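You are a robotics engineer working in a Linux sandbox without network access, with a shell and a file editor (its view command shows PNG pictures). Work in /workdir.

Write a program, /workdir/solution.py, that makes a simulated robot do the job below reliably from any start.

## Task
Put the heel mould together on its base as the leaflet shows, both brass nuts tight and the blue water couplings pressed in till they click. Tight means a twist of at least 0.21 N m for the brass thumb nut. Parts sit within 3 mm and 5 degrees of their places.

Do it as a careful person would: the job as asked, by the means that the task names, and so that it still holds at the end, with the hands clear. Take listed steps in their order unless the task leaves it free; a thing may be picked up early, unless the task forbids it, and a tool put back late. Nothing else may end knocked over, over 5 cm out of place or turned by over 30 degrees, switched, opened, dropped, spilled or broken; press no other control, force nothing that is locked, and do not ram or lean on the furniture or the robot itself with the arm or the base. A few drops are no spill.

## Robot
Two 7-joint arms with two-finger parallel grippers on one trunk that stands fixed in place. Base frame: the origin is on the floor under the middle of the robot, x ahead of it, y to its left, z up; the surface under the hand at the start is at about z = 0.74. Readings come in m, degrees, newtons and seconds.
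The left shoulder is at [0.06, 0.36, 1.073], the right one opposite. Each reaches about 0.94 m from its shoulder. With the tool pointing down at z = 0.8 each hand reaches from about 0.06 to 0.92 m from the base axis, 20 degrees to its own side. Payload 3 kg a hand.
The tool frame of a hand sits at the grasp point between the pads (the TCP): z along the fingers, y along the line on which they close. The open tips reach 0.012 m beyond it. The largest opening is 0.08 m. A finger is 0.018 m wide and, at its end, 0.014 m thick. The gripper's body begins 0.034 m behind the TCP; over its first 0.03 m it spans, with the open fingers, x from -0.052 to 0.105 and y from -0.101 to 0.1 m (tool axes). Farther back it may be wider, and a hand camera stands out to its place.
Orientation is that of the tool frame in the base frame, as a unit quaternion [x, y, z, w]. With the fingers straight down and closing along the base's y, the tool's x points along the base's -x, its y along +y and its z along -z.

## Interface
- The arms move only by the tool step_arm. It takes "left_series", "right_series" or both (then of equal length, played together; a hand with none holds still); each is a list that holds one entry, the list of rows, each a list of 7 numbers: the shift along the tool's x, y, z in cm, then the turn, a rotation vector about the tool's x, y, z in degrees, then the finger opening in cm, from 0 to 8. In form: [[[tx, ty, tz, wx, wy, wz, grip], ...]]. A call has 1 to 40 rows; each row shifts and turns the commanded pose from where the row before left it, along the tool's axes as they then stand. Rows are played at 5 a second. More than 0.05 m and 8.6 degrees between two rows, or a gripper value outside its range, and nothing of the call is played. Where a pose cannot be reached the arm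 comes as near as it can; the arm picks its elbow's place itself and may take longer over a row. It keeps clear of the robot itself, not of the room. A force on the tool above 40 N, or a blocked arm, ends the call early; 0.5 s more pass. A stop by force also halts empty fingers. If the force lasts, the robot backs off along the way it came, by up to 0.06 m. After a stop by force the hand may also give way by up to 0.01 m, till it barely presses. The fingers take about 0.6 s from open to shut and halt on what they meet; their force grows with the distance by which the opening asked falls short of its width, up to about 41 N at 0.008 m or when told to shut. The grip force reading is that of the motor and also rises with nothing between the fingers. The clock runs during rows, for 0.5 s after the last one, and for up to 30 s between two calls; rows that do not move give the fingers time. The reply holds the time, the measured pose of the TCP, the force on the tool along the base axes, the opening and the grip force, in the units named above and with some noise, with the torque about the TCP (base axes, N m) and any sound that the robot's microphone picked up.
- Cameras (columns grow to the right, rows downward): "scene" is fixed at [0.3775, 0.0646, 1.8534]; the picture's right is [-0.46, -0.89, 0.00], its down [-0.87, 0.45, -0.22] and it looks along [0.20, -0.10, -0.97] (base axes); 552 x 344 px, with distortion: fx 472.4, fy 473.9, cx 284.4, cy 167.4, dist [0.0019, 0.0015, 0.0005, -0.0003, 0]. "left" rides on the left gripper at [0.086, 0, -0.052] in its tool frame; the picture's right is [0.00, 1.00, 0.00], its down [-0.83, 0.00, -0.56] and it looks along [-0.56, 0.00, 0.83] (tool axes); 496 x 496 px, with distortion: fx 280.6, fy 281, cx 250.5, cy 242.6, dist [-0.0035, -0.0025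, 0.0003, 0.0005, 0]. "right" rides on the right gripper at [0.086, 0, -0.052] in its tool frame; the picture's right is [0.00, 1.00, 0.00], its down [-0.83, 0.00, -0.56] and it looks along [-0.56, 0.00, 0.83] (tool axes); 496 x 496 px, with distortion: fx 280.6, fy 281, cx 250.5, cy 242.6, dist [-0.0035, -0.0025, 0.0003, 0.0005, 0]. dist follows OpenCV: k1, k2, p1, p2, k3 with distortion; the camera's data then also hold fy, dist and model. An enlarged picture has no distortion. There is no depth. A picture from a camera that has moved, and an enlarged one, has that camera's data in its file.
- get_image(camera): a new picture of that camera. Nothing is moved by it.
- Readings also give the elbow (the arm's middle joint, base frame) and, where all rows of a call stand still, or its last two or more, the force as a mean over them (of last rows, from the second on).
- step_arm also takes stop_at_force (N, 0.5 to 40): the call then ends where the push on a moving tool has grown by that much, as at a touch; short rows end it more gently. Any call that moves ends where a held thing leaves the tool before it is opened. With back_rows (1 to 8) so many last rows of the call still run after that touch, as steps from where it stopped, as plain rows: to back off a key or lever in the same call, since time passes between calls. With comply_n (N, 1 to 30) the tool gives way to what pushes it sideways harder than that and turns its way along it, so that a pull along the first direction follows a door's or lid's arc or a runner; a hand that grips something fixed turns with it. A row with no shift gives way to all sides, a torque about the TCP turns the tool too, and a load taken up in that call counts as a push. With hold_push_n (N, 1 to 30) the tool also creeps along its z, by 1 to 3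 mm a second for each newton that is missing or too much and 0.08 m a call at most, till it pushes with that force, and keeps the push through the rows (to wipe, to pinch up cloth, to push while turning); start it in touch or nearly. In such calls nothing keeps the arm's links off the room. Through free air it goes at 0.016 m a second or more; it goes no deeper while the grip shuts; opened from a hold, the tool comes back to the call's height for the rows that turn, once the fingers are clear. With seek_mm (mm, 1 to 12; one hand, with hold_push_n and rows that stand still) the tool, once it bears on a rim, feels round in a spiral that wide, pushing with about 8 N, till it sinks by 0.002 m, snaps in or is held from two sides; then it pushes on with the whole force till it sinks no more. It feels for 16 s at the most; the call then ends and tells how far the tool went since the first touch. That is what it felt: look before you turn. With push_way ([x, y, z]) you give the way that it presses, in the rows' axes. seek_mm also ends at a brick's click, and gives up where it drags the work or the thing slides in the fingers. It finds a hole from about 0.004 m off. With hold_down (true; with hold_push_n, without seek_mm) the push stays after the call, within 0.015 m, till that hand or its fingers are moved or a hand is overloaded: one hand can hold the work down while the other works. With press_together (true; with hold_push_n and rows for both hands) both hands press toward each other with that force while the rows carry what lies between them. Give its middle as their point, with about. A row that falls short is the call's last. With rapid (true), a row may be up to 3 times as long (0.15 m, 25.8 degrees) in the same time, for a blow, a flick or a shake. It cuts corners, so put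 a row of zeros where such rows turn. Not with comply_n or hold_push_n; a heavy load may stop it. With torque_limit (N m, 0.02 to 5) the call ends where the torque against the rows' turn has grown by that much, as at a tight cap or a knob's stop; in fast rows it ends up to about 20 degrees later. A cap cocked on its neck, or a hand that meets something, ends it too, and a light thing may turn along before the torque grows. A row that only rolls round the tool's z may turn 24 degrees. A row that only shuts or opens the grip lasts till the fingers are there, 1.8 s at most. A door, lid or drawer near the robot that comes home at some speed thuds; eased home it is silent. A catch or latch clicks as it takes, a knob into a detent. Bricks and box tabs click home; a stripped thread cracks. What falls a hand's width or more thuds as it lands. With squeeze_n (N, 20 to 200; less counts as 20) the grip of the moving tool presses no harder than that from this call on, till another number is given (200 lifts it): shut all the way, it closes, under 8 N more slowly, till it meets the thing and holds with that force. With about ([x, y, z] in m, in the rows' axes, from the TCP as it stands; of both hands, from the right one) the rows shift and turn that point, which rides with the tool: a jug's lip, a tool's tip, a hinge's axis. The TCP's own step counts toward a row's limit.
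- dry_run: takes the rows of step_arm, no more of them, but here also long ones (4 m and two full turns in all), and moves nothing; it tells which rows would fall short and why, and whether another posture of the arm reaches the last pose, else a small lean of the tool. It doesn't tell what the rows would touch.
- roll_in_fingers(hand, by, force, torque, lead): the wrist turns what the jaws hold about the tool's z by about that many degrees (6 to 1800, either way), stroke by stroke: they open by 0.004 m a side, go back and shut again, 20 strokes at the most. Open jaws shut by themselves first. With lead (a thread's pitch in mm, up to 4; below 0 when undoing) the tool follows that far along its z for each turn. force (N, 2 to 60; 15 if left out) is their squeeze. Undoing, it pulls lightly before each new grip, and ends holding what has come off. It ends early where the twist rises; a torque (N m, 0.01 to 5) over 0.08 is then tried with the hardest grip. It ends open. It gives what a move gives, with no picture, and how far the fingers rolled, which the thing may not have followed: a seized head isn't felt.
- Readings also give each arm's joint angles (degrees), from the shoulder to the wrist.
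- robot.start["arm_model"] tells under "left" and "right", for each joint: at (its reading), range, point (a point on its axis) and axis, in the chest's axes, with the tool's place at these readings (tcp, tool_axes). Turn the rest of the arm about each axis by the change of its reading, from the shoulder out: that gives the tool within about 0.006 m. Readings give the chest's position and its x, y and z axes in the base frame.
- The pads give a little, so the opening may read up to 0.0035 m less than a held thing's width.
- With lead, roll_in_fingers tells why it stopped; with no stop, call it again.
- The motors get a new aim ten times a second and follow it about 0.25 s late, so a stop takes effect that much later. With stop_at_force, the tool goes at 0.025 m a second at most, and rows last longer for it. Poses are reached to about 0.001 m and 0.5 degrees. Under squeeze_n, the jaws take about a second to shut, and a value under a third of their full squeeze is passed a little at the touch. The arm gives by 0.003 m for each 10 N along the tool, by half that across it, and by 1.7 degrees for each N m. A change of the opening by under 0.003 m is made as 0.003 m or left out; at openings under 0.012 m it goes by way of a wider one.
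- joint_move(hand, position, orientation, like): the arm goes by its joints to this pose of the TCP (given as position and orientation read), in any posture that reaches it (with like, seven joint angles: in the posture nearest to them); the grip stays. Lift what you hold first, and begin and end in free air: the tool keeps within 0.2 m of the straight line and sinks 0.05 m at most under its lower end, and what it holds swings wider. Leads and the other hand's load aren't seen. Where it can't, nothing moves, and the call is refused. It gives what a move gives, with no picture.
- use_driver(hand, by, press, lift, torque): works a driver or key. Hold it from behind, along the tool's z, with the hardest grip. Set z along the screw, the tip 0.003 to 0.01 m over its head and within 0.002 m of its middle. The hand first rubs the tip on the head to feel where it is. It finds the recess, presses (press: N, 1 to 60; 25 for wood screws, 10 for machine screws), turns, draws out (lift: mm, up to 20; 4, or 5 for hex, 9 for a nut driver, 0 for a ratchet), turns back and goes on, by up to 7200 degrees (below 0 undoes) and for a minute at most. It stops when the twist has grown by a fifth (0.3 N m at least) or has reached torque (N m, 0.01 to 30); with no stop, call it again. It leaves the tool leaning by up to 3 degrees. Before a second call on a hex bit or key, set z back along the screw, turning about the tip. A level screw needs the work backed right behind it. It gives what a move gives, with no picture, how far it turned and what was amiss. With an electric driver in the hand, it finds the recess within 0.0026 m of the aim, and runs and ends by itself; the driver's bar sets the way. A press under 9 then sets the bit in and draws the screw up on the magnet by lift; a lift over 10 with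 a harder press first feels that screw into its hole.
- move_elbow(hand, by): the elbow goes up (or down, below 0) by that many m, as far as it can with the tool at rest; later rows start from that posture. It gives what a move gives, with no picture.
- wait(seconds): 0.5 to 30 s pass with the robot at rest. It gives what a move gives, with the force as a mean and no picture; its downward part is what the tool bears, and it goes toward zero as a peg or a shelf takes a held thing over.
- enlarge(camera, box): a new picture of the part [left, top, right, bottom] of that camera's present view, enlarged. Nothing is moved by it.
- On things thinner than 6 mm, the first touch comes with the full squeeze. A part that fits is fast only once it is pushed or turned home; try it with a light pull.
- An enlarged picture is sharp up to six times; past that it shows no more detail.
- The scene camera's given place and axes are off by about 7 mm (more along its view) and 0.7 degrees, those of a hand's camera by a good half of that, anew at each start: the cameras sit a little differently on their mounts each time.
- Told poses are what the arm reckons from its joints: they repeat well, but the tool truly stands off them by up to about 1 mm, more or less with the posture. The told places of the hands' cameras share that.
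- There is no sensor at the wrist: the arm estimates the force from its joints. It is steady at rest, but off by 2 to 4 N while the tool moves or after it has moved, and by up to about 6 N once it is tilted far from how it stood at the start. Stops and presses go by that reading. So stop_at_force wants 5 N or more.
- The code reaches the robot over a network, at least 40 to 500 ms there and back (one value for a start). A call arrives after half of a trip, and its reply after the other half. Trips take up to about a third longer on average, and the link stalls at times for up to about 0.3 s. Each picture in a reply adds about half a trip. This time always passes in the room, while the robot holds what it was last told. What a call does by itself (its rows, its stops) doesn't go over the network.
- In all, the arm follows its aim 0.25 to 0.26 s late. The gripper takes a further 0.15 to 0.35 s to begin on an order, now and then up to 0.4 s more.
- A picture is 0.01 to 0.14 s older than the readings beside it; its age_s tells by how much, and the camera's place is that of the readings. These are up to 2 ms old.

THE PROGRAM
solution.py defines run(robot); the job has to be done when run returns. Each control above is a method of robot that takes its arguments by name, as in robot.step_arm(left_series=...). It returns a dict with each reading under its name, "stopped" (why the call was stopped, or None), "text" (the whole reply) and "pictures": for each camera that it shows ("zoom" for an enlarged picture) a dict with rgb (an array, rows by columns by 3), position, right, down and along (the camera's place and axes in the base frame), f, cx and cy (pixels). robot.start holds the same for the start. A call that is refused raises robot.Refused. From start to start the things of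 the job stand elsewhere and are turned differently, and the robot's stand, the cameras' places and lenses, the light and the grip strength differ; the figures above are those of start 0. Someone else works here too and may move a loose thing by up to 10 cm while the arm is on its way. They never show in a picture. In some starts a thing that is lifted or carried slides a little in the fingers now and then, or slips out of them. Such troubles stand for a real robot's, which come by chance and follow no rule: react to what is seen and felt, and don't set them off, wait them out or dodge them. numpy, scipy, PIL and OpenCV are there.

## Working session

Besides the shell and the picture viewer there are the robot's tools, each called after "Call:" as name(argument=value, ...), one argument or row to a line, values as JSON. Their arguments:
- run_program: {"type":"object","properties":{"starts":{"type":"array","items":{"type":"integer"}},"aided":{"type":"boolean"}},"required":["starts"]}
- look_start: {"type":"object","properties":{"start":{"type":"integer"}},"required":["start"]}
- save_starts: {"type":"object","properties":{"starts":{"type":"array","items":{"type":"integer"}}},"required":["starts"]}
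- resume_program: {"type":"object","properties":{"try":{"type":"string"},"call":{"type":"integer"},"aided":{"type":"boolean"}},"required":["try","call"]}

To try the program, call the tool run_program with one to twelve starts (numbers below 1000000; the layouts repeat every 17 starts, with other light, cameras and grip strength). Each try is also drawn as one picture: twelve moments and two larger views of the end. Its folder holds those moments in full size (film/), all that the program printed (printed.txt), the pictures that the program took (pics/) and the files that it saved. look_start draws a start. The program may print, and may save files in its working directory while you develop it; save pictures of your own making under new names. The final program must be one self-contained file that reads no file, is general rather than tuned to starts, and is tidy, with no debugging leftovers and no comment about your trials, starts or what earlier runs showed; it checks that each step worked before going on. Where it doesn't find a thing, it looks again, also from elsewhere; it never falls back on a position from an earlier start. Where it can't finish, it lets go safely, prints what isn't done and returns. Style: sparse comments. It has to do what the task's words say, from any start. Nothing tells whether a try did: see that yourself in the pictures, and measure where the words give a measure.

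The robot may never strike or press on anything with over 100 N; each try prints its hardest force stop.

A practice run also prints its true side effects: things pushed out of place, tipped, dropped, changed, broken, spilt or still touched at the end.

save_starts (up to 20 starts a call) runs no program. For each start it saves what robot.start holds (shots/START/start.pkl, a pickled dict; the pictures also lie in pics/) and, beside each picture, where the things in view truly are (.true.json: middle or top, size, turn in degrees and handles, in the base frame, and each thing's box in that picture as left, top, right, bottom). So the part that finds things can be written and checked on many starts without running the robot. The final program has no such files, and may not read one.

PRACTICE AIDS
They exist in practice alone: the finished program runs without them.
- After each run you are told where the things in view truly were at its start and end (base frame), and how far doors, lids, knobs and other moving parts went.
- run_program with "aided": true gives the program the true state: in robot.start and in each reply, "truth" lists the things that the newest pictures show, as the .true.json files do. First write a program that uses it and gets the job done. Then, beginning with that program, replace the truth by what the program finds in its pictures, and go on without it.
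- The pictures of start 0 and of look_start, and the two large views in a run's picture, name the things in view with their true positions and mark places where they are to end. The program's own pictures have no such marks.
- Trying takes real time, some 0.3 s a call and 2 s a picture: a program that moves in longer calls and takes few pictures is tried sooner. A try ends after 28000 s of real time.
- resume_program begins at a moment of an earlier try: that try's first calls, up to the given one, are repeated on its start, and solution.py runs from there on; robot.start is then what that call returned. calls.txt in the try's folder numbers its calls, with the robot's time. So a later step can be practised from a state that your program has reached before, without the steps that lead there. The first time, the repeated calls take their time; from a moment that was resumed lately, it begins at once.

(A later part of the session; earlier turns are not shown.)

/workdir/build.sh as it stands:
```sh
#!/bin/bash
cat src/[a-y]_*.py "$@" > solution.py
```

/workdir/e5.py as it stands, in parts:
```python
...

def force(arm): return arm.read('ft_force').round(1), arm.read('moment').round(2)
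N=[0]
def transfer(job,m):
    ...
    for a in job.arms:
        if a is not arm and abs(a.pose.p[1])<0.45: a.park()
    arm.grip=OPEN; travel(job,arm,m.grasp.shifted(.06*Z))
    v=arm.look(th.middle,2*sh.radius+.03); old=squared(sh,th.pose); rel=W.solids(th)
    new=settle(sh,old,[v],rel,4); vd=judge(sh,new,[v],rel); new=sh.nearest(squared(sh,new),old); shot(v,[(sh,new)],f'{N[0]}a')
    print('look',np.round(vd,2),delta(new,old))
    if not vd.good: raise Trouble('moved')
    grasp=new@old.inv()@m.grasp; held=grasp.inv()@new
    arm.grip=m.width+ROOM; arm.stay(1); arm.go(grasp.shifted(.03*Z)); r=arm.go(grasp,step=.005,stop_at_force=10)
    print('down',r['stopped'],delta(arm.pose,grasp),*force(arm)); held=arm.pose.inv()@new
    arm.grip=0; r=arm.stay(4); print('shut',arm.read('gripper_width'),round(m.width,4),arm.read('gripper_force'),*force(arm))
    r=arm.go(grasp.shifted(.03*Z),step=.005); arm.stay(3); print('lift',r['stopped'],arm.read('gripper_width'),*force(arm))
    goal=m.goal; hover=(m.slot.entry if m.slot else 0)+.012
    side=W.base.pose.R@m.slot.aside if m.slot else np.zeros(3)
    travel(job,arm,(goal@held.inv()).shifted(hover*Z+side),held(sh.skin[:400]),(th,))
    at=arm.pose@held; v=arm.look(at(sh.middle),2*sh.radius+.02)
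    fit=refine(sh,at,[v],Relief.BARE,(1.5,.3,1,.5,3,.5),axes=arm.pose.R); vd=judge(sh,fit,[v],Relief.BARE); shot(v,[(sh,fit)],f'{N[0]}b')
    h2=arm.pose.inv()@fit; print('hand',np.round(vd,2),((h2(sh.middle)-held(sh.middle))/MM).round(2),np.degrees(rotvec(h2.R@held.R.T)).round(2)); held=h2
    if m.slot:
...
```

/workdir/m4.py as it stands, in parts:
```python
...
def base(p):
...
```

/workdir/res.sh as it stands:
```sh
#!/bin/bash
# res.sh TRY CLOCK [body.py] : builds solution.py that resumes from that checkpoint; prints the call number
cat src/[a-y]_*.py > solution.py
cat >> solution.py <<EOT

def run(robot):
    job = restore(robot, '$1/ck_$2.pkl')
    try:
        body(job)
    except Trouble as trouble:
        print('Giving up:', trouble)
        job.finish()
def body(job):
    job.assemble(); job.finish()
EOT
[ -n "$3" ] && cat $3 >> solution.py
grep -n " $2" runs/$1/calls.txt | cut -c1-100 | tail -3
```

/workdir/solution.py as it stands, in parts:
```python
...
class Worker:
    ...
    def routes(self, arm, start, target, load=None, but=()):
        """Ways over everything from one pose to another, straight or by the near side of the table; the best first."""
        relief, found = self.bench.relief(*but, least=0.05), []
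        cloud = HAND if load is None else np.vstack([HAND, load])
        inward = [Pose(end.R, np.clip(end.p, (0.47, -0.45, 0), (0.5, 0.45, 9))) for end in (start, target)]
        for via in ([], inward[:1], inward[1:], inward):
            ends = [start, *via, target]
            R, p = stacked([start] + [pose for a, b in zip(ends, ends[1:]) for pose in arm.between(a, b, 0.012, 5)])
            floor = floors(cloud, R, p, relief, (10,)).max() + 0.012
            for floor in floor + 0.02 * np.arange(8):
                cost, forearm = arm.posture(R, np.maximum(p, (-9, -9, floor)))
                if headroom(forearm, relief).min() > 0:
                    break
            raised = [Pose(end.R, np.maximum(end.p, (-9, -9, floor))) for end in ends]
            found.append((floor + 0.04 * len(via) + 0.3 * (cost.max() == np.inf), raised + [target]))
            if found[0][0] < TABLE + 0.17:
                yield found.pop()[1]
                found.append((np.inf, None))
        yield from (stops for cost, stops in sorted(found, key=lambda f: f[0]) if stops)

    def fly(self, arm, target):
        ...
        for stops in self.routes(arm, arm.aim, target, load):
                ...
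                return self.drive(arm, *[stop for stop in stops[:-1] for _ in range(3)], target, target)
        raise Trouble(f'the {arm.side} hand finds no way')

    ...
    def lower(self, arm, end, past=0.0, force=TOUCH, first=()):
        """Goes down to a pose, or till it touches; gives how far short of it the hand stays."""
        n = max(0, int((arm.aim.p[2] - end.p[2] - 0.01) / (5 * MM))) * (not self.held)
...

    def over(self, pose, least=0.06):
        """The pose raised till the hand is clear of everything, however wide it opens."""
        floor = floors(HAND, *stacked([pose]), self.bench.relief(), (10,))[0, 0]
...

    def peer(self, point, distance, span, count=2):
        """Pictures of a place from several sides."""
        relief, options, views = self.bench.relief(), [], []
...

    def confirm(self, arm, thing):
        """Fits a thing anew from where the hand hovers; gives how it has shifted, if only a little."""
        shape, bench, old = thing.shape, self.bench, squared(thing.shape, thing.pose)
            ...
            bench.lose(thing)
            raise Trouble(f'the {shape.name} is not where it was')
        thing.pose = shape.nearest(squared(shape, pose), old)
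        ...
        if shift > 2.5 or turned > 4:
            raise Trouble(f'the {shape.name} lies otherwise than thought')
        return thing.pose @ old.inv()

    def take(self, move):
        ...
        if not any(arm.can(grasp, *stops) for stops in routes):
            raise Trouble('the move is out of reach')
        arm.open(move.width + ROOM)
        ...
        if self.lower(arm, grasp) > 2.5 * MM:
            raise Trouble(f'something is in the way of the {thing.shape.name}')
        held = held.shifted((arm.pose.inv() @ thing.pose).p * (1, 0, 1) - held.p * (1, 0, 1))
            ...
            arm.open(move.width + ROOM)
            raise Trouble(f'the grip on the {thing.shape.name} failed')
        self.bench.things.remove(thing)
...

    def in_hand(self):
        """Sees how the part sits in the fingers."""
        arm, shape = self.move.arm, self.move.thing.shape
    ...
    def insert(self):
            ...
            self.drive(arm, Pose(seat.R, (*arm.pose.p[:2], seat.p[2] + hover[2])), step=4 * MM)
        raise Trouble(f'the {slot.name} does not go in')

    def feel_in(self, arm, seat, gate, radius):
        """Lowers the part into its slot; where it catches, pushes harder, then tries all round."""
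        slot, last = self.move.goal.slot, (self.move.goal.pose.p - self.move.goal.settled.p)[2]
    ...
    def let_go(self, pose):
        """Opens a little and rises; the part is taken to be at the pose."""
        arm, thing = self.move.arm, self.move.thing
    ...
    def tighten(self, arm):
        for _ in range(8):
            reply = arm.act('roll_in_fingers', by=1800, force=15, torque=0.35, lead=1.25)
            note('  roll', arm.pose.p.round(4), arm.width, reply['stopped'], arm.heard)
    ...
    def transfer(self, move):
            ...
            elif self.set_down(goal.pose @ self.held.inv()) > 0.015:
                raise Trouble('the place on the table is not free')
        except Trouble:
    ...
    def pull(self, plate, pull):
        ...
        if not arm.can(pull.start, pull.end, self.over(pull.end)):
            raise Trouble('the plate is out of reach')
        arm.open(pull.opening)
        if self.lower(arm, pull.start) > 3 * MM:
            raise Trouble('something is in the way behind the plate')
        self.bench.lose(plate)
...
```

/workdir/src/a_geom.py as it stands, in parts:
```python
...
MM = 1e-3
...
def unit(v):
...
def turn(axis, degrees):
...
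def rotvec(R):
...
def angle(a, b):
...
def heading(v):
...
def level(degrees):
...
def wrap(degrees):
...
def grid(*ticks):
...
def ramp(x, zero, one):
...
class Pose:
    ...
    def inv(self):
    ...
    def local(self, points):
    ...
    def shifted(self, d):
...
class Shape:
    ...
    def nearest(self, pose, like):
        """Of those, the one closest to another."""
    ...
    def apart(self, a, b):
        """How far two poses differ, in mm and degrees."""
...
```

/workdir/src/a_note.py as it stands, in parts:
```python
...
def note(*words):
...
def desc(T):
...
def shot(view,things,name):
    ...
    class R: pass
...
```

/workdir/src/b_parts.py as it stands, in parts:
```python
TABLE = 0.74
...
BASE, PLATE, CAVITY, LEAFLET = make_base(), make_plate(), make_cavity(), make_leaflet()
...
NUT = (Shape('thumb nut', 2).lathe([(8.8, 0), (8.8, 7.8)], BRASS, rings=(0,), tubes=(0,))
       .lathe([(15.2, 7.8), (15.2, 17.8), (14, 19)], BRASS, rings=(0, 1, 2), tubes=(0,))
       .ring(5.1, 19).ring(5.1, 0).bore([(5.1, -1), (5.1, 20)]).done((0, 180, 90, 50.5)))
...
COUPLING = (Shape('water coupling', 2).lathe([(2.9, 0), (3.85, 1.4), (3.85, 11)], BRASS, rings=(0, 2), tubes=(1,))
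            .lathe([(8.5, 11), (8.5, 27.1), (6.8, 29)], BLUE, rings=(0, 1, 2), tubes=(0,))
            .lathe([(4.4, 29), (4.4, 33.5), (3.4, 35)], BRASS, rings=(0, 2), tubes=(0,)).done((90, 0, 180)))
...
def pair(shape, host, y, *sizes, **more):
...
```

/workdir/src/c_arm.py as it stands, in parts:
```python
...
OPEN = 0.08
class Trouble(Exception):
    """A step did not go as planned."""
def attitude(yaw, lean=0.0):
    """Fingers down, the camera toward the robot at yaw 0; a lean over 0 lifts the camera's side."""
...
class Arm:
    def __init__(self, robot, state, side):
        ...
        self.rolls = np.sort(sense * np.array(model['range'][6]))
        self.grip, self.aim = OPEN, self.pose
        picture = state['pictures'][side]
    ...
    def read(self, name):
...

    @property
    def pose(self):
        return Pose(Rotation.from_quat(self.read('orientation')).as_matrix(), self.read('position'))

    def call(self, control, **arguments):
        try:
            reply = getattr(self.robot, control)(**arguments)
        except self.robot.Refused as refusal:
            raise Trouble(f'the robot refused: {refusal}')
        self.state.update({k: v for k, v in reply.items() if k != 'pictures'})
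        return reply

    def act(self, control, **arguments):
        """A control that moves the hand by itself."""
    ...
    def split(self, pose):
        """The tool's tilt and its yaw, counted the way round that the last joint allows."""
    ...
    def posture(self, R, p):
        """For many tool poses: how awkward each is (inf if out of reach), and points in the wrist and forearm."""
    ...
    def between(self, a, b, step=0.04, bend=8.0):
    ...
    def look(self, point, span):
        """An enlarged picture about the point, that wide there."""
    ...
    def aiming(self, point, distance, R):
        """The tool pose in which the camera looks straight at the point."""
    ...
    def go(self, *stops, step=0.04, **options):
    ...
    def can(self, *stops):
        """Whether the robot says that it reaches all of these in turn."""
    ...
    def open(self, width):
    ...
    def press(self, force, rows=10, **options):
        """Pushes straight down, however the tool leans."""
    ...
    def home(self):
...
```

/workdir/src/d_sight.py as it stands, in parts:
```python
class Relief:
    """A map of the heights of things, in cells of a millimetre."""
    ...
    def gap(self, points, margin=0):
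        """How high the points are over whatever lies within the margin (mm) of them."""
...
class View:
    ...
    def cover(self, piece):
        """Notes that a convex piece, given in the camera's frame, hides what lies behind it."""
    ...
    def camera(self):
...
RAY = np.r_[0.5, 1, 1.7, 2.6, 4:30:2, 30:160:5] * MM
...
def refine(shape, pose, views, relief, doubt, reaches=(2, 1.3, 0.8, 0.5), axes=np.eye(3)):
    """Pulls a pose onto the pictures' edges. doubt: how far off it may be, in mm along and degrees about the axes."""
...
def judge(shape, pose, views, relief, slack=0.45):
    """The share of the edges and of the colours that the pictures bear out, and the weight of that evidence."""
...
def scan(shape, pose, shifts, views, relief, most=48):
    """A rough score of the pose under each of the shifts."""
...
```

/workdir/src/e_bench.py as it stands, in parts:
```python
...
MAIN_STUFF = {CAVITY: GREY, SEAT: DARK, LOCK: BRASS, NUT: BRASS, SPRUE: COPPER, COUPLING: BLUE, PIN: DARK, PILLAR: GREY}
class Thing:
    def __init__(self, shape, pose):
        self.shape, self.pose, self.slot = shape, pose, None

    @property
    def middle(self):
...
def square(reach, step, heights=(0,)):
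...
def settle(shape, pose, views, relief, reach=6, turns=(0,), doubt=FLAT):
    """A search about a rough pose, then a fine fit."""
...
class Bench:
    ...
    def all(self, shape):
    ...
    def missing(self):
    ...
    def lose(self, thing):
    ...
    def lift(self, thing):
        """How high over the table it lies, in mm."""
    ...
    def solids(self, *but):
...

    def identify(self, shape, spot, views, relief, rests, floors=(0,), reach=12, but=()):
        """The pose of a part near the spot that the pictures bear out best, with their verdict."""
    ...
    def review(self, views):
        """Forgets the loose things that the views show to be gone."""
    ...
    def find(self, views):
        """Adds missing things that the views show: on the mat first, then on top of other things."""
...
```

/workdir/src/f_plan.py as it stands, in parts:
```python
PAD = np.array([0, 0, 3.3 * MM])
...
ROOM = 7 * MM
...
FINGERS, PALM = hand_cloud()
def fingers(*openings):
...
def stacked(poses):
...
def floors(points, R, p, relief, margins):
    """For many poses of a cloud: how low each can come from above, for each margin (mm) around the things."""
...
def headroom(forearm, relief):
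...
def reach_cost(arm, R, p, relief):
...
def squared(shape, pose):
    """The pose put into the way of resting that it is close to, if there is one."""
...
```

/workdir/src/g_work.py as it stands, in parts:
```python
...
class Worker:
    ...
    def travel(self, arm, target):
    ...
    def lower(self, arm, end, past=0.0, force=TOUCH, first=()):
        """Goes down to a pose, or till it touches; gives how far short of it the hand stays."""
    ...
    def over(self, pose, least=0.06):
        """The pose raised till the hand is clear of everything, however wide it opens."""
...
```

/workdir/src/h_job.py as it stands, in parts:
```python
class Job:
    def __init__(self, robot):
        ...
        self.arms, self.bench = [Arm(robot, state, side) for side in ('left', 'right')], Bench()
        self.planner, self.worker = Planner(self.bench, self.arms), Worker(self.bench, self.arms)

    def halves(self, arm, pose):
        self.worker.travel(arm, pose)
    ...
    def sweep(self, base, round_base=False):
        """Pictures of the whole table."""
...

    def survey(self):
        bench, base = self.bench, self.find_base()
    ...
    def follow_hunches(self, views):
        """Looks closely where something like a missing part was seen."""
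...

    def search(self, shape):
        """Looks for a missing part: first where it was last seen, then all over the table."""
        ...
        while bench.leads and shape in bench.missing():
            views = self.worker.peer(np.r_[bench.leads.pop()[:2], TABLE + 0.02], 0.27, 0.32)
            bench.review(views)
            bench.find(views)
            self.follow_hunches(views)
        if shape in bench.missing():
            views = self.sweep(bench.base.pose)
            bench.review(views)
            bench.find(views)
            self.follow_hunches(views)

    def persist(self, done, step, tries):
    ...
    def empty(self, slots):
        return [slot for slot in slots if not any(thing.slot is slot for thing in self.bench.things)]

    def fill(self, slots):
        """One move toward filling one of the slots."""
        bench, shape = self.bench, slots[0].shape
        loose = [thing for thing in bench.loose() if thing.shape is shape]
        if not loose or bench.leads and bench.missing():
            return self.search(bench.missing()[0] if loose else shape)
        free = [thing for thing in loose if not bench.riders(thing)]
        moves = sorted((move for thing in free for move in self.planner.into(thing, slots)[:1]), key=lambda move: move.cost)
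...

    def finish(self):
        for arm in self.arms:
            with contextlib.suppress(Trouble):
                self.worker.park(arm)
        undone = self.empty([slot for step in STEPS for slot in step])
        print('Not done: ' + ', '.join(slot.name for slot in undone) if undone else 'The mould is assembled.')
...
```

View /workdir/runs/018_start34/film.png

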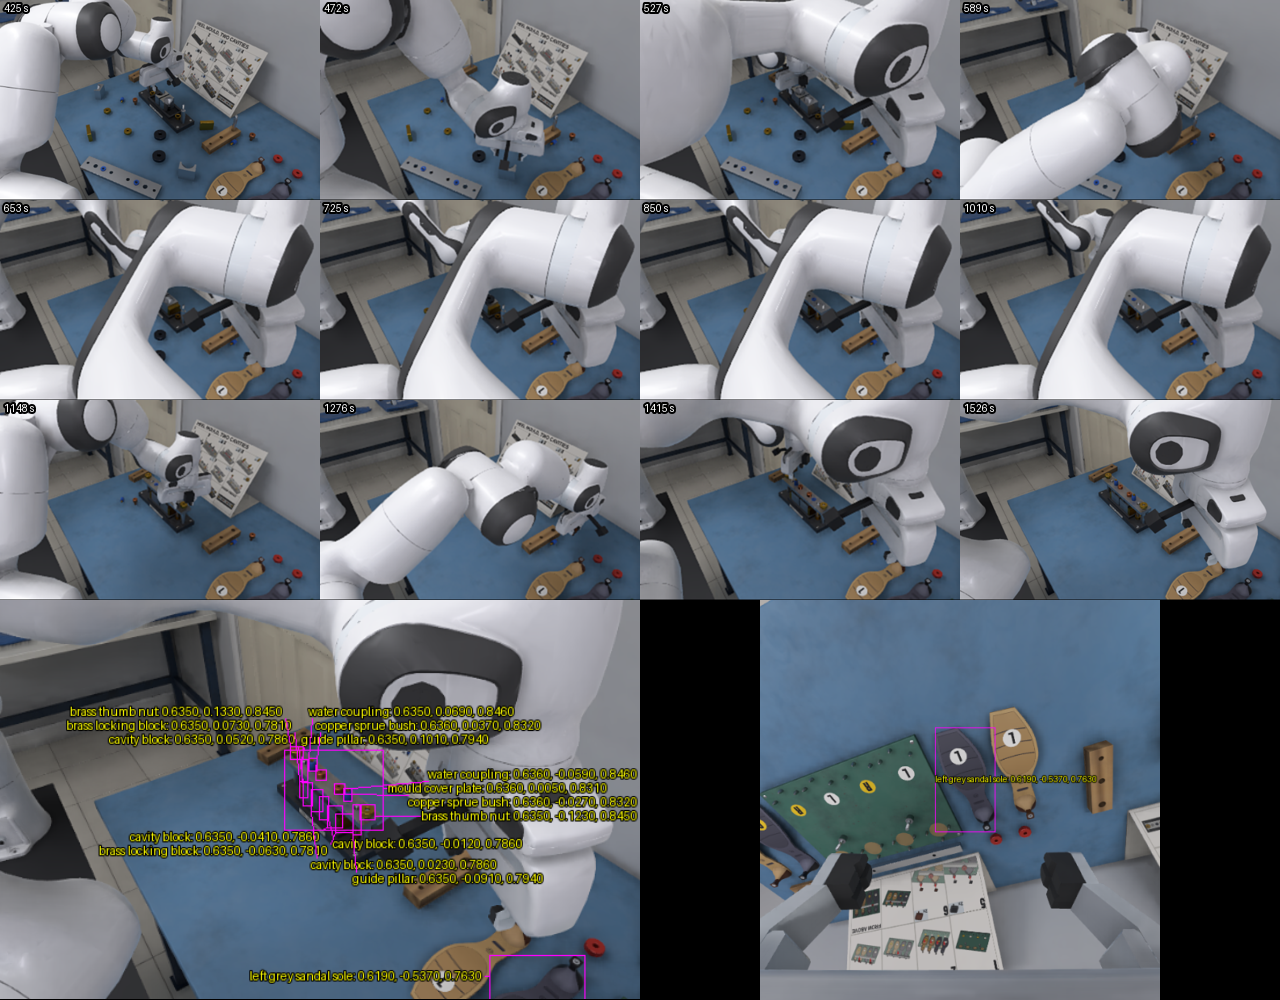

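```bash
cd /workdir && cat > e7.py <<'EOF'
def body(job):
    W=job.worker
    for arm,k in zip(job.arms,(1,-1)):
        nut=max(job.bench.all(NUT),key=lambda t:k*t.middle[1])
        g=Pose(attitude(-k*45),(*nut.pose.p[:2],TABLE+.1147)); arm.grip=OPEN; W.travel(arm,W.over(g)); arm.open(.04); W.lower(arm,g)
        def spin(n,d,tag):
            out=[]; y0=heading(arm.pose.R[:,0])
            for i in range(n):
                arm.go(arm.aim@Pose(turn(Z,d))); out.append(f"{wrap(y0-heading(arm.pose.R[:,0])):.1f}:{arm.read('moment')[2]:.2f}")
            print(tag,' '.join(out))
        spin(4,3,'free'); print('rest',arm.read('moment'))
        v=arm.look(nut.middle,.06); shot(v,[],'nut')
        arm.open(0); print('shut',arm.read('moment'))
        spin(12,1,'on'); arm.open(.04); print('open',arm.read('moment'))
        arm.go(arm.aim@Pose(turn(Z,-12))); v=arm.look(nut.middle,.06); shot(v,[],'nut'); arm.open(0)
        spin(16,-3,'back'); arm.open(.04); spin(3,-3,'free'); arm.go(W.over(arm.pose))
EOF
./res.sh 017_start34 1370.5 e7.py
```

```text
620:620 1370.5 s step_arm
621:621 1370.5 s enlarge
```

Call:
resume_program(
  try="017_start34",
  call=621,
)

```text
start 34: the program ran to its end; ended at 1468 s after 98 calls; force stops 0; side effects: none; picture: runs/019_start34/film.png
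truly, at the start (base frame, m): mould cover plate middle [0.778, 0.012, 0.748], turned -87.0 degrees; core pin middle [0.53, 0.297, 0.758], turned -72.0 degrees; cavity block middle [0.441, 0.255, 0.766], turned -45.0 degrees; cavity block middle [0.607, 0.206, 0.766], turned 114.0 degrees; brass locking block middle [0.701, 0.085, 0.761], turned 149.0 degrees; seat core middle [0.526, -0.12, 0.748], turned -84.0 degrees; guide pillar middle [0.762, 0.305, 0.792], turned -80.0 degrees; copper sprue bush middle [0.545, 0.106, 0.756], turned 67.0 degrees; core pin middle [0.717, -0.061, 0.758], turned -55.0 degrees; cavity block middle [0.55, -0.224, 0.766], turned -36.0 degrees; cavity block middle [0.499, -0.319, 0.766], turned -139.0 degrees; brass locking block middle [0.701, -0.193, 0.761], turned 58.0 degrees; seat core middle [0.465, -0.203, 0.748], turned 34.0 degrees; guide pillar middle [0.765, -0.275, 0.792], turned -90.0 degrees; copper sprue bush middle [0.803, -0.337, 0.756], turned 126.0 degrees; brass thumb nut middle [0.418, 0.126, 0.749], turned -39.0 degrees
truly, at the end (base frame, m): mould cover plate middle [0.636, 0.005, 0.831], turned -90.0 degrees; cavity block middle [0.635, -0.041, 0.786], turned -90.0 degrees; cavity block middle [0.635, -0.012, 0.786], turned 90.0 degrees; brass locking block middle [0.635, -0.063, 0.781], turned 90.0 degrees; guide pillar middle [0.635, 0.101, 0.794], turned 90.0 degrees; copper sprue bush middle [0.636, 0.037, 0.832], turned 7.0 degrees; cavity block middle [0.635, 0.023, 0.786], turned -90.0 degrees; cavity block middle [0.635, 0.052, 0.786], turned 90.0 degrees; brass locking block middle [0.635, 0.073, 0.781], turned -90.0 degrees; guide pillar middle [0.635, -0.091, 0.794], turned -56.0 degrees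; copper sprue bush middle [0.636, -0.027, 0.832], turned 96.0 degrees; brass thumb nut middle [0.635, -0.123, 0.845], turned -178.0 degrees; water coupling middle [0.437, -0.003, 0.749], turned -21.0 degrees; brass thumb nut middle [0.635, 0.133, 0.845], turned -37.0 degrees; water coupling middle [0.734, -0.31, 0.748], turned -175.0 degrees; drilled holder middle [0.705, -0.275, 0.753], turned -90.0 degrees
  lower [0.6 0.1 0. ] [-0.3 -1.6  1. ] None 
free 2.9:-0.11 6.1:-0.04 9.1:-0.22 11.9:-0.18
rest [ 0.09  0.01 -0.18]
  s001shut [-0.08  0.32 -0.33]
on 0.5:0.14 1.4:0.12 2.5:0.03 3.5:0.15 4.9:0.19 5.7:0.13 6.6:0.01 7.9:0.04 8.9:0.05 9.9:0.12 10.8:0.24 11.4:0.27
open [ 0.22 -0.21  0.08]
  s002back -2.2:-0.45 -5.4:-0.28 -8.6:-0.26 -11.8:-0.02 -14.8:-0.11 -17.9:-0.14 -20.9:-0.17 -23.6:-0.03 -27.0:-0.01 -29.9:-0.04 -32.7:-0.15 -35.7:-0.16 -38.7:-0.23 -41.8:-0.23 -44.8:-0.02 -47.8:-0.12
free -3.1:-0.04 -5.9:-0.04 -9.2:-0.04
  lower [ 0.3 -0.7  0.2] [ 0.9 -1.7  0.2] None 
free 3.2:0.27 6.4:0.17 9.1:0.33 12.4:0.24
rest [0.18 0.   0.24]
  s003shut [-0.19 -0.05  0.18]
on 0.3:0.70 1.1:0.59 1.9:0.58 3.0:0.61 4.1:0.80 4.8:0.80 5.8:0.71 6.9:0.92 8.1:0.48 8.6:0.77 9.8:0.93 10.4:0.99
open [0.13 0.21 0.17]
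  s004back -2.3:-0.04 -5.5:-0.12 -8.6:-0.04 -11.8:-0.03 -14.9:0.12 -17.8:0.16 -21.1:0.34 -24.3:0.16 -27.1:0.17 -30.3:0.26 -33.0:0.26 -36.0:0.40 -39.3:0.12 -42.0:0.16 -45.2:0.14 -48.0:0.22
free -3.3:0.36 -6.1:0.12 -9.2:0.32
```

```bash
cd /workdir && cat > src/g_work.py <<'EOF'


HAND = np.vstack([PALM, fingers(0, OPEN / 2, OPEN)])
TOUCH = 10


class Mover:
    """Moves the hands over the table and looks at things."""

    def __init__(self, bench, arms):
        self.bench, self.arms = bench, arms
        self.move = self.held = None

    def routes(self, arm, start, target, load=None, but=()):
        """Ways over everything from one pose to another, straight or by the near side of the table; the best first."""
        relief, found = self.bench.relief(*but, least=0.05), []
        cloud = HAND if load is None else np.vstack([HAND, load])
        inward = [Pose(end.R, np.clip(end.p, (0.47, -0.45, 0), (0.5, 0.45, 9))) for end in (start, target)]
        for via in ([], inward[:1], inward[1:], inward):
            ends = [start, *via, target]
            R, p = stacked([start] + [pose for a, b in zip(ends, ends[1:]) for pose in arm.between(a, b, 0.012, 5)])
            lowest = floors(cloud, R, p, relief, (10,)).max() + 0.012
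            for floor in lowest + 0.02 * np.arange(8):
                cost, forearm = arm.posture(R, np.maximum(p, (-9, -9, floor)))
                if headroom(forearm, relief).min() > 0:
                    break
            cost = floor - TABLE + 0.04 * len(via) + 0.3 * (cost.max() == np.inf)
            stops = [Pose(end.R, np.maximum(end.p, (-9, -9, floor))) for end in ends] + [target]
            if cost < 0.2 and not via:
                yield stops
            else:
                found.append((cost, stops))
        yield from (stops for _, stops in sorted(found, key=lambda pair: pair[0]))

    def over(self, pose, least=0.06, cloud=HAND):
        """The pose raised till the hand is clear of everything, however wide it opens."""
        floor = floors(cloud, *stacked([pose]), self.bench.relief(), (10,))[0, 0]
        return Pose(pose.R, (*pose.p[:2], max(pose.p[2] + least, floor + 0.012)))

    def load(self, arm):
        return self.held(self.move.thing.shape.skin[:500]) if self.held and self.move.arm is arm else None

    def fly(self, arm, target):
        if self.load(arm) is None and arm.grip < OPEN:
            self.drive(arm, self.over(arm.aim, 0), step=0.01)
            arm.grip = OPEN
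        for stops in self.routes(arm, arm.aim, target, self.load(arm)):
            if arm.can(*stops):
                return self.drive(arm, *[stop for stop in stops[:-1] for _ in range(3)], target, target)
        raise Trouble(f'the {arm.side} hand finds no way')

    def park(self, arm):
        if not arm.is_home:
            self.fly(arm, arm.home)

    def travel(self, arm, target):
        for other in self.arms:
            if other is not arm:
                self.park(other)
        self.fly(arm, target)

    def drive(self, arm, *stops, **options):
        """A move that may be stopped only by a touch that it feels for; gives whether it was."""
        stopped = arm.go(*stops, **options)['stopped']
        self.check_hold(stopped)
        if stopped and 'stop_at_force' not in options:
            raise Trouble(f'the {arm.side} hand was {stopped}')
        return bool(stopped)

    def check_hold(self, stopped):
        if stopped and 'as was asked' not in stopped: note('  STOP', stopped, self.move and self.move.arm.width, self.move and self.move.arm.pose.p.round(3), self.move and self.move.arm.heard)
        if self.held and self.move.arm.width < 3 * MM:
            self.bench.leads.append((self.move.arm.pose @ self.held)(self.move.thing.shape.middle))
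            self.held = None
            raise Trouble(f'the {self.move.thing.shape.name} slipped out')

    def lower(self, arm, end, past=0.0, force=TOUCH, first=()):
        """Goes down to a pose, or till it touches; gives how far short of it the hand stays."""
        n = 0 if self.held else int((arm.aim.p[2] - end.p[2] - 0.01) / (5 * MM))
        if n < 2 or not self.drive(arm, end.shifted(0.01 * Z), step=5 * MM, stop_at_force=force):
            self.drive(arm, *first, end.shifted(-past * Z), step=2 * MM, stop_at_force=force)
        note('  lower', ((arm.pose.p - end.p) / MM).round(1), arm.read('ft_force').round(1), arm.state['stopped'], arm.heard)
        return arm.pose.p[2] - end.p[2]

    def peer(self, point, distance, span, count=2):
        """Pictures of a place from several sides."""
        relief, options, views = self.bench.relief(), [], []
        marks = point + square(span / MM / 4, span / MM / 8)
        marks[:, 2] += np.clip(5 * MM - relief.gap(marks), 0, None)
        for arm in self.arms:
            poses = [arm.aiming(point, distance * k, attitude(yaw, lean))
                     for k in (1, 1.35) for yaw in range(0, 360, 30) for lean in (-12, 4, 20)]
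            R, p = stacked(poses)
            low = floors(HAND[::3], R, p, relief, (15,))[:, 0] + 0.02 > p[:, 2]
            for pose, cost in zip(poses, np.where(low, np.inf, reach_cost(arm, R, p, relief))):
                way = pose(arm.lens.p) - point
                hidden = (relief.gap(marks[:, None] + unit(point + way - marks)[:, None] * RAY[10:, None]) < 0).any(1).mean()
                options.append([cost + 6 * hidden + 3 * np.linalg.norm(way) / distance + arm.effort(pose), arm, pose, way])
        for _ in range(count + 4):
            cost, arm, pose, way = min(options, key=lambda option: option[0])
            if cost == np.inf or len(views) == count:
                break
            for option in options:
                option[0] += 4 * ramp(angle(option[3], way), 50, 5)
            with contextlib.suppress(Trouble):
                self.travel(arm, pose)
                views.append(arm.look(point, span))
        return views

    def confirm(self, arm, thing):
        """Fits a thing anew from where the hand hovers; gives how it has shifted, if only a little."""
        shape, bench, old = thing.shape, self.bench, squared(thing.shape, thing.pose)
        views, relief = [arm.look(thing.middle, 2 * shape.radius + 0.04)], bench.solids(thing)
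        pose = settle(shape, old, views, relief, 5)
        verdict = judge(shape, pose, views, relief, 0.6)
        shot(views[0], [(shape, pose)], 'confirm')
        note('  confirm', *verdict, *shape.apart(pose, old))
        if verdict.edges < 0.78 and shape in MAIN_STUFF:
            other = bench.identify(shape, thing.middle, views, relief, shape.rests, (max(0, bench.lift(thing)),), but=(thing,))
            note('  identify', *other[0])
            if other[0].edges > verdict.edges + 0.06:
                verdict, pose = other
        if not verdict.good or verdict.edges < 0.5:
            bench.lose(thing)
            raise Trouble(f'the {shape.name} is not where it was')
        thing.pose = shape.nearest(squared(shape, pose), old)
        shift, turned = shape.apart(thing.pose, old)
        if shift > 2.5 or turned > 4:
            raise Trouble(f'the {shape.name} lies otherwise than thought')
        return thing.pose @ old.inv()


class Worker(Mover):
    """Handles single parts and keeps the bench up to date."""

    def take(self, move):
        arm, thing = move.arm, move.thing
        self.travel(arm, self.over(move.grasp))
        grasp = self.confirm(arm, thing) @ move.grasp
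        held = grasp.inv() @ thing.pose
        routes = self.routes(arm, grasp, move.goal.pose @ held.inv(), held(thing.shape.skin[:500]), (thing,))
        if not any(arm.can(grasp, *stops) for stops in routes):
            raise Trouble('the move is out of reach')
        arm.grip = move.width + ROOM
        self.drive(arm, *[self.over(grasp)] * 4)
        if self.lower(arm, grasp) > 2.5 * MM:
            raise Trouble(f'something is in the way of the {thing.shape.name}')
        held = held.shifted(((arm.pose.inv() @ thing.pose).p - held.p) * (1, 0, 1))
        arm.open(0)
        note('  shut', arm.width / MM, move.width / MM, arm.read('gripper_force'))
        if not 0.6 * move.width < arm.width < move.width + 2 * MM:
            arm.open(move.width + ROOM)
            raise Trouble(f'the grip on the {thing.shape.name} failed')
        self.bench.things.remove(thing)
        self.move, self.held = move, held
        self.drive(arm, grasp.shifted(0.03 * Z), step=4 * MM)

    def in_hand(self):
        """Sees how the part sits in the fingers."""
        arm, shape = self.move.arm, self.move.thing.shape
        tool, start = arm.pose, arm.pose @ self.held
        views = [arm.look(start(shape.middle), 2 * shape.radius + 0.025)]
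        pose = refine(shape, start, views, Relief.BARE, (1, 1, 1, 0.4, 0.6, 0.4), axes=tool.R)
        edges, tries = judge(shape, pose, views, Relief.BARE).edges, []
        if edges < 0.8:
            steps = grid(range(-12, 13), [0], range(-12, 13)) @ tool.R.T * MM
            for degrees in range(-27, 28, 3):
                turned = start.turned(turn(tool.R[:, 1], degrees), tool(PAD))
                score = scan(shape, turned, steps, views, Relief.BARE, 100) - 5 * np.linalg.norm(steps, axis=1)
                tries.append((score.max() - abs(degrees) / 500, turned.shifted(steps[score.argmax()])))
            for _, rough in sorted(tries, key=lambda t: -t[0])[:4]:
                other = refine(shape, rough, views, Relief.BARE, (2, 1, 2, 0.5, 3, 0.5), axes=tool.R)
                if judge(shape, other, views, Relief.BARE).edges > edges + 0.05:
                    edges, pose = judge(shape, other, views, Relief.BARE).edges, other
        shot(views[0], [(shape, pose)], 'hand')
        note('  in hand', edges, ((pose(shape.middle) - start(shape.middle)) @ tool.R / MM).round(1), np.degrees(rotvec(pose.R @ start.R.T) @ tool.R).round(1))
        if edges > 0.45:
            self.held = tool.inv() @ pose

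    def host_shift(self, arm, slot):
        """How far a slot seems to lie from where it is thought to be; the held part's look shares that error."""
        shape, host, view = self.move.thing.shape, self.bench.all(slot.host)[0], arm.view(5, 5, 490, 490)
        for piece in shape.pieces:
            view.cover(view.camera.local((arm.pose @ self.held)(piece)))
        relief = self.bench.solids(host)
        pose = refine(host.shape, host.pose, [view], relief, (1, 1, 0.3, 0.05, 0.05, 0.1), (1.5, 1, 0.6))
        shot(view, [(host.shape, pose)], 'host')
        note('  host', judge(host.shape, pose, [view], relief).edges, ((pose(slot.local.p) - host.pose(slot.local.p)) / MM).round(1))
        if judge(host.shape, pose, [view], relief).edges > 0.45:
            return pose(slot.local.p) - host.pose(slot.local.p)
        return arm.pose.R[:, 1] * self.held(shape.middle)[1]

    def insert(self):
        """Brings the held part into its slot; gives the tool's pose for the part fully home."""
        arm, goal, slot = self.move.arm, self.move.goal, self.move.goal.slot
        aside = self.bench.all(slot.host)[0].pose.R @ slot.aside
        hover, gate = aside + (slot.entry + 0.012) * Z, (0.017 if aside.any() else slot.entry + 3 * MM) * Z
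        self.travel(arm, (goal.settled @ self.held.inv()).shifted(hover))
        for radius in (1.5, 2.5, 1.5):
            self.in_hand()
            seat = goal.settled.shifted(self.host_shift(arm, slot)) @ self.held.inv()
            self.drive(arm, *[seat.shifted(hover)] * 3, step=5 * MM)
            if self.lower(arm, seat.shifted(aside + gate)) < 2 * MM:
                arm.aim = arm.pose
                if self.feel_in(arm, seat, seat.shifted(gate), radius * MM):
                    if aside.any():
                        snug = Pose(seat.R, (*(seat.p - aside / 2)[:2], arm.pose.p[2] + MM))
                        self.drive(arm, snug, step=MM, stop_at_force=TOUCH)
                    return seat
            self.drive(arm, Pose(seat.R, (*arm.pose.p[:2], seat.p[2] + hover[2])), step=4 * MM)
        raise Trouble(f'the {slot.name} does not go in')

    def feel_in(self, arm, seat, gate, radius):
        """Lowers the part into its slot; where it catches, pushes harder, then tries all round."""
        goal = self.move.goal
        short = goal.pose.p - goal.settled.p
        enough = max(short[2] + 1.5 * MM, goal.slot.tight)
        self.lower(arm, seat.shifted(short), 1.5 * MM, first=[gate] * 2)
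        for degrees in (None, 0, 180, 60, 240, 120, 300):
            high = arm.pose.p[2] - seat.p[2]
            if high < enough:
                return True
            if degrees is None:
                self.lower(arm, seat.shifted(short), 4 * MM, 2 * TOUCH)
            else:
                aim = seat.shifted(radius * level(degrees))
                self.drive(arm, arm.pose.shifted(4 * MM * Z), *[aim.shifted((high + 4 * MM) * Z)] * 2)
                self.lower(arm, aim.shifted(short), 2 * MM, 1.5 * TOUCH)
        return arm.pose.p[2] - seat.p[2] < max(enough, min(goal.slot.entry / 2, 6 * MM))

    def push(self, arm, force):
        """Presses down till the hand sinks no more."""
        for _ in range(4):
            before = arm.pose.p[2]
            arm.press(force, 6)
            note('  push', (arm.pose.p[2] - before) / MM, arm.read('ft_force').round(1), arm.state['stopped'], arm.heard)
            if before - arm.pose.p[2] < 0.6 * MM:
                break

    def tighten(self, arm, seat):
        """Screws the nut down; it counts as tight once the twist has stopped the wrist twice running."""
        stops = 0
        for _ in range(7):
            down = arm.pose.p[2] < seat.p[2] - 1.5 * MM
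            reply = arm.act('roll_in_fingers', by=120 if stops or down else 1800, torque=0.28 if down else 0.35, lead=1.25)
            note('  roll', ((arm.pose.p - seat.p) / MM).round(1), reply['stopped'], arm.heard, arm.state['clock'])
            stops = stops + 1 if 'torque asked' in str(reply['stopped']) else 0
            if stops == 2:
                break
        arm.grip = arm.width
        return stops == 2

    def set_down(self, pose):
        """Lowers the held part to a pose; gives how far short of it the part stays."""
        arm, end = self.move.arm, pose @ self.held.inv()
        self.travel(arm, self.over(end, 0.02, self.load(arm)))
        return self.lower(arm, end, 1 * MM)

    def let_go(self, pose):
        """Opens a little and rises; the part is taken to be at the pose."""
        arm, thing = self.move.arm, self.move.thing
        thing.pose, self.held = pose, None
        self.bench.things.append(thing)
        if arm.grip == 0:
            arm.open(max(arm.width, self.move.width) + 5 * MM)
        self.withdraw(arm)

    def withdraw(self, arm):
        self.drive(arm, arm.pose.shifted(0.02 * Z), step=4 * MM)
        self.drive(arm, self.over(arm.aim, 0.035))
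        arm.open(OPEN)

    def put_back(self):
        self.set_down(self.move.thing.pose)
        self.let_go(self.move.thing.pose)

    def transfer(self, move):
        arm, thing, goal = move.arm, move.thing, move.goal
        note('==', thing.shape.name, thing.middle.round(3), 'to', goal.slot.name if goal.slot else goal.pose.p.round(3), arm.side, move.cost, desc(move.grasp), '>', desc(goal.pose @ squared(thing.shape, thing.pose).inv() @ move.grasp), 'clock', arm.state['clock'])
        self.take(move)
        if goal.slot is None:
            if self.set_down(goal.pose) > 0.015:
                raise Trouble('the place on the table is not free')
            self.let_go(goal.settled)
            with contextlib.suppress(Trouble):
                self.confirm(arm, thing)
            return
        snaps, seat = arm.snaps, self.insert()
        thing.slot, thing.tries = goal.slot, 0
        if goal.slot.tight and thing.shape is not NUT:
            self.push(arm, 25)
        thing.fast = self.tighten(arm, seat) if thing.shape is NUT else arm.snaps > snaps or thing.shape is not COUPLING
        self.let_go(goal.settled)
        self.inspect(arm, thing)

    def inspect(self, arm, thing):
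        """Sees whether a part sits in its slot, and how high; if not, it is noted where it is, or lost."""
        shape, place, relief = thing.shape, thing.pose, self.bench.solids(thing)
        views, fits = [arm.look(thing.middle, 2 * shape.radius + 0.04)], []
        for shifts, doubt in ((np.zeros((1, 3)), (0.5, 0.5, 1)), (square(0, 1, range(28)), (0.4, 0.4, 3)), (square(12, 1.5), (3, 3, 0.4))):
            start = place.shifted(shifts[scan(shape, place, shifts, views, relief, 100).argmax()])
            pose = refine(shape, start, views, relief, (*doubt, 1, 1, 1))
            fits.append((judge(shape, pose, views, relief).edges - 0.04 * len(fits), pose))
        edges, pose = max(fits, key=lambda fit: fit[0])
        off, tilt = pose(shape.middle) - thing.middle, shape.apart(pose, place)[1]
        shot(views[0], [(shape, pose)], 'seat')
        note('  seated', np.round([f[0] for f in fits], 2), (off / MM).round(1), tilt, thing.fast)
        thing.high = max(off[2], 0.0)
        thing.done = thing.fast and thing.high < 2 * MM and tilt < 3.5
        if edges < 0.5:
            self.bench.lose(thing)
            raise Trouble(f'the {thing.slot.name} is not seen in its place')
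        if np.linalg.norm(off[:2]) > 2.5 * MM or not (thing.done or thing.slot.tight or thing.tries < 1 and shape is not CAVITY):
            thing.pose, thing.slot, thing.done = pose, None, False
            raise Trouble(f'the {shape.name} does not sit right')

    def secure(self, thing):
        """Screws or presses home a part that is in its slot but not yet fast."""
        nut, top = thing.shape is NUT, thing.pose((0, 0, thing.shape.hull[:, 2].max()))
        note('== secure', thing.slot.name, thing.high / MM, thing.tries)
        thing.tries += 1
        tip = (0, 0, 0) if nut else (4.5 * MM, 0, 0.012)
        options = [(arm, Pose(R, top - R @ tip)) for arm in self.arms for R in map(attitude, range(0, 360, 30))]
        relief = self.bench.relief(thing)
        arm, seat = min(options, key=lambda o: reach_cost(o[0], *stacked([o[1]]), relief)[0] + o[0].effort(o[1]))
        self.travel(arm, self.over(seat, 0.035 + thing.high))
        snaps = arm.snaps
        arm.open(0.04 if nut else 0)
        if nut:
            self.lower(arm, seat.shifted(thing.high * Z))
            thing.fast = self.tighten(arm, seat)
        else:
            self.lower(arm, seat, 1.5 * MM)
            self.push(arm, 30 if thing.slot.tight else 15)
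            if thing.slot.tight and (arm.pose.p[2] > seat.p[2] + 2 * MM or not thing.fast and arm.snaps == snaps):
                self.drive(arm, arm.pose.shifted(3 * MM * Z), step=3 * MM)
                self.lower(arm, seat, 0.016, 36)
            thing.fast = thing.fast or arm.snaps > snaps
        self.withdraw(arm)
        self.inspect(arm, thing)

    def pull(self, plate, pull):
        arm = pull.arm
        note('== pull', arm.side, pull.opening, desc(pull.start), np.linalg.norm(pull.start.p - pull.end.p))
        self.travel(arm, self.over(pull.start))
        self.confirm(arm, plate)
        if not arm.can(pull.start, pull.end, self.over(pull.end)):
            raise Trouble('the plate is out of reach')
        arm.open(pull.opening)
        if self.lower(arm, pull.start) > 3 * MM:
            raise Trouble('something is in the way behind the plate')
        self.bench.lose(plate)
        self.drive(arm, pull.end, pull.end, step=4 * MM, stop_at_force=25)
        note('  pulled', ((arm.pose.p - pull.end.p) / MM).round(1), arm.read('ft_force'), arm.state['stopped'])
        clear = arm.pose.shifted(2 * MM * unit(pull.start.p - pull.end.p))
        self.drive(arm, clear, clear, clear.shifted(0.03 * Z), step=4 * MM)
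EOF
python3 - <<'EOF'
p='/workdir/src/c_arm.py'; s=open(p).read()
s=s.replace("self.grip, self.aim = OPEN, self.pose","self.grip, self.aim, self.snaps = OPEN, self.pose, 0")
s=s.replace("""        self.state.update({k: v for k, v in reply.items() if k != 'pictures'})
""","""        self.state.update({k: v for k, v in reply.items() if k != 'pictures'})
        self.snaps += any(sound in reply['text'] for sound in ('snap', 'click'))
""")
s+='''
    @property
    def is_home(self):
        return np.linalg.norm(self.pose.p - self.home.p) < 0.02

    def effort(self, pose):
        return np.linalg.norm(pose.p - self.pose.p) + abs(self.split(pose)[1] - self.split(self.pose)[1]) / 300
'''
open(p,'w').write(s)
p='/workdir/src/e_bench.py'; s=open(p).read()
s=s.replace("""        self.shape, self.pose, self.slot = shape, pose, None
""","""        self.shape, self.pose, self.slot = shape, pose, None
        self.fast, self.done, self.high, self.tries = False, False, 0.0, 0
""")
open(p,'w').write(s)
p='/workdir/src/h_job.py'; s=open(p).read()
s=s.replace("""        if shape in bench.missing():
            views = self.sweep(bench.base.pose)
            bench.review(views)
            bench.find(views)
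            self.follow_hunches(views)
""","""        if shape in bench.missing():
            self.sweeps += 1
            self.take_stock(self.sweep(bench.base.pose) if self.sweeps % 2 else self.comb(bench.base.pose))
        bench.leads = []
""").replace("""            views = self.worker.peer(np.r_[bench.leads.pop()[:2], TABLE + 0.02], 0.27, 0.32)
            bench.review(views)
            bench.find(views)
            self.follow_hunches(views)
""","""            self.take_stock(self.worker.peer(np.r_[bench.leads.pop()[:2], TABLE + 0.02], 0.27, 0.32))
""").replace("""    def search(self, shape):""","""    def take_stock(self, views):
        self.bench.review(views)
        self.bench.find(views)
        self.follow_hunches(views)

    def search(self, shape):""").replace("""    def survey(self):""","""    def comb(self, base):
        \"\"\"Closer pictures of the table, from several sides.\"\"\"
        return [view for y in (0.33, 0.11, -0.11, -0.33) for x in (0.12, -0.06, -0.24)
                for view in self.worker.peer(base((x, y, 0.02)), 0.25, 0.28)]

    def survey(self):""").replace("""Worker(self.bench, self.arms)
""","""Worker(self.bench, self.arms)
        self.sweeps = 0
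""").replace("""            try:
                step()
""","""            try:
                self.worker.put_back() if self.worker.held else step()
""").replace("if not any(thing.slot is slot for thing in self.bench.things)]","if not any(thing.slot is slot and thing.done for thing in self.bench.things)]"
).replace("""        bench, shape = self.bench, slots[0].shape
""","""        bench, shape = self.bench, slots[0].shape
        for thing in bench.things:
            if thing.slot in slots:
                return self.worker.secure(thing)
""").replace("""    def finish(self):
""","""    def finish(self):
        with contextlib.suppress(Trouble):
            if self.worker.held:
                self.worker.put_back()
""")
open(p,'w').write(s)
EOF
./build.sh && python3 -c "import solution"
```

```text
(no output)
```

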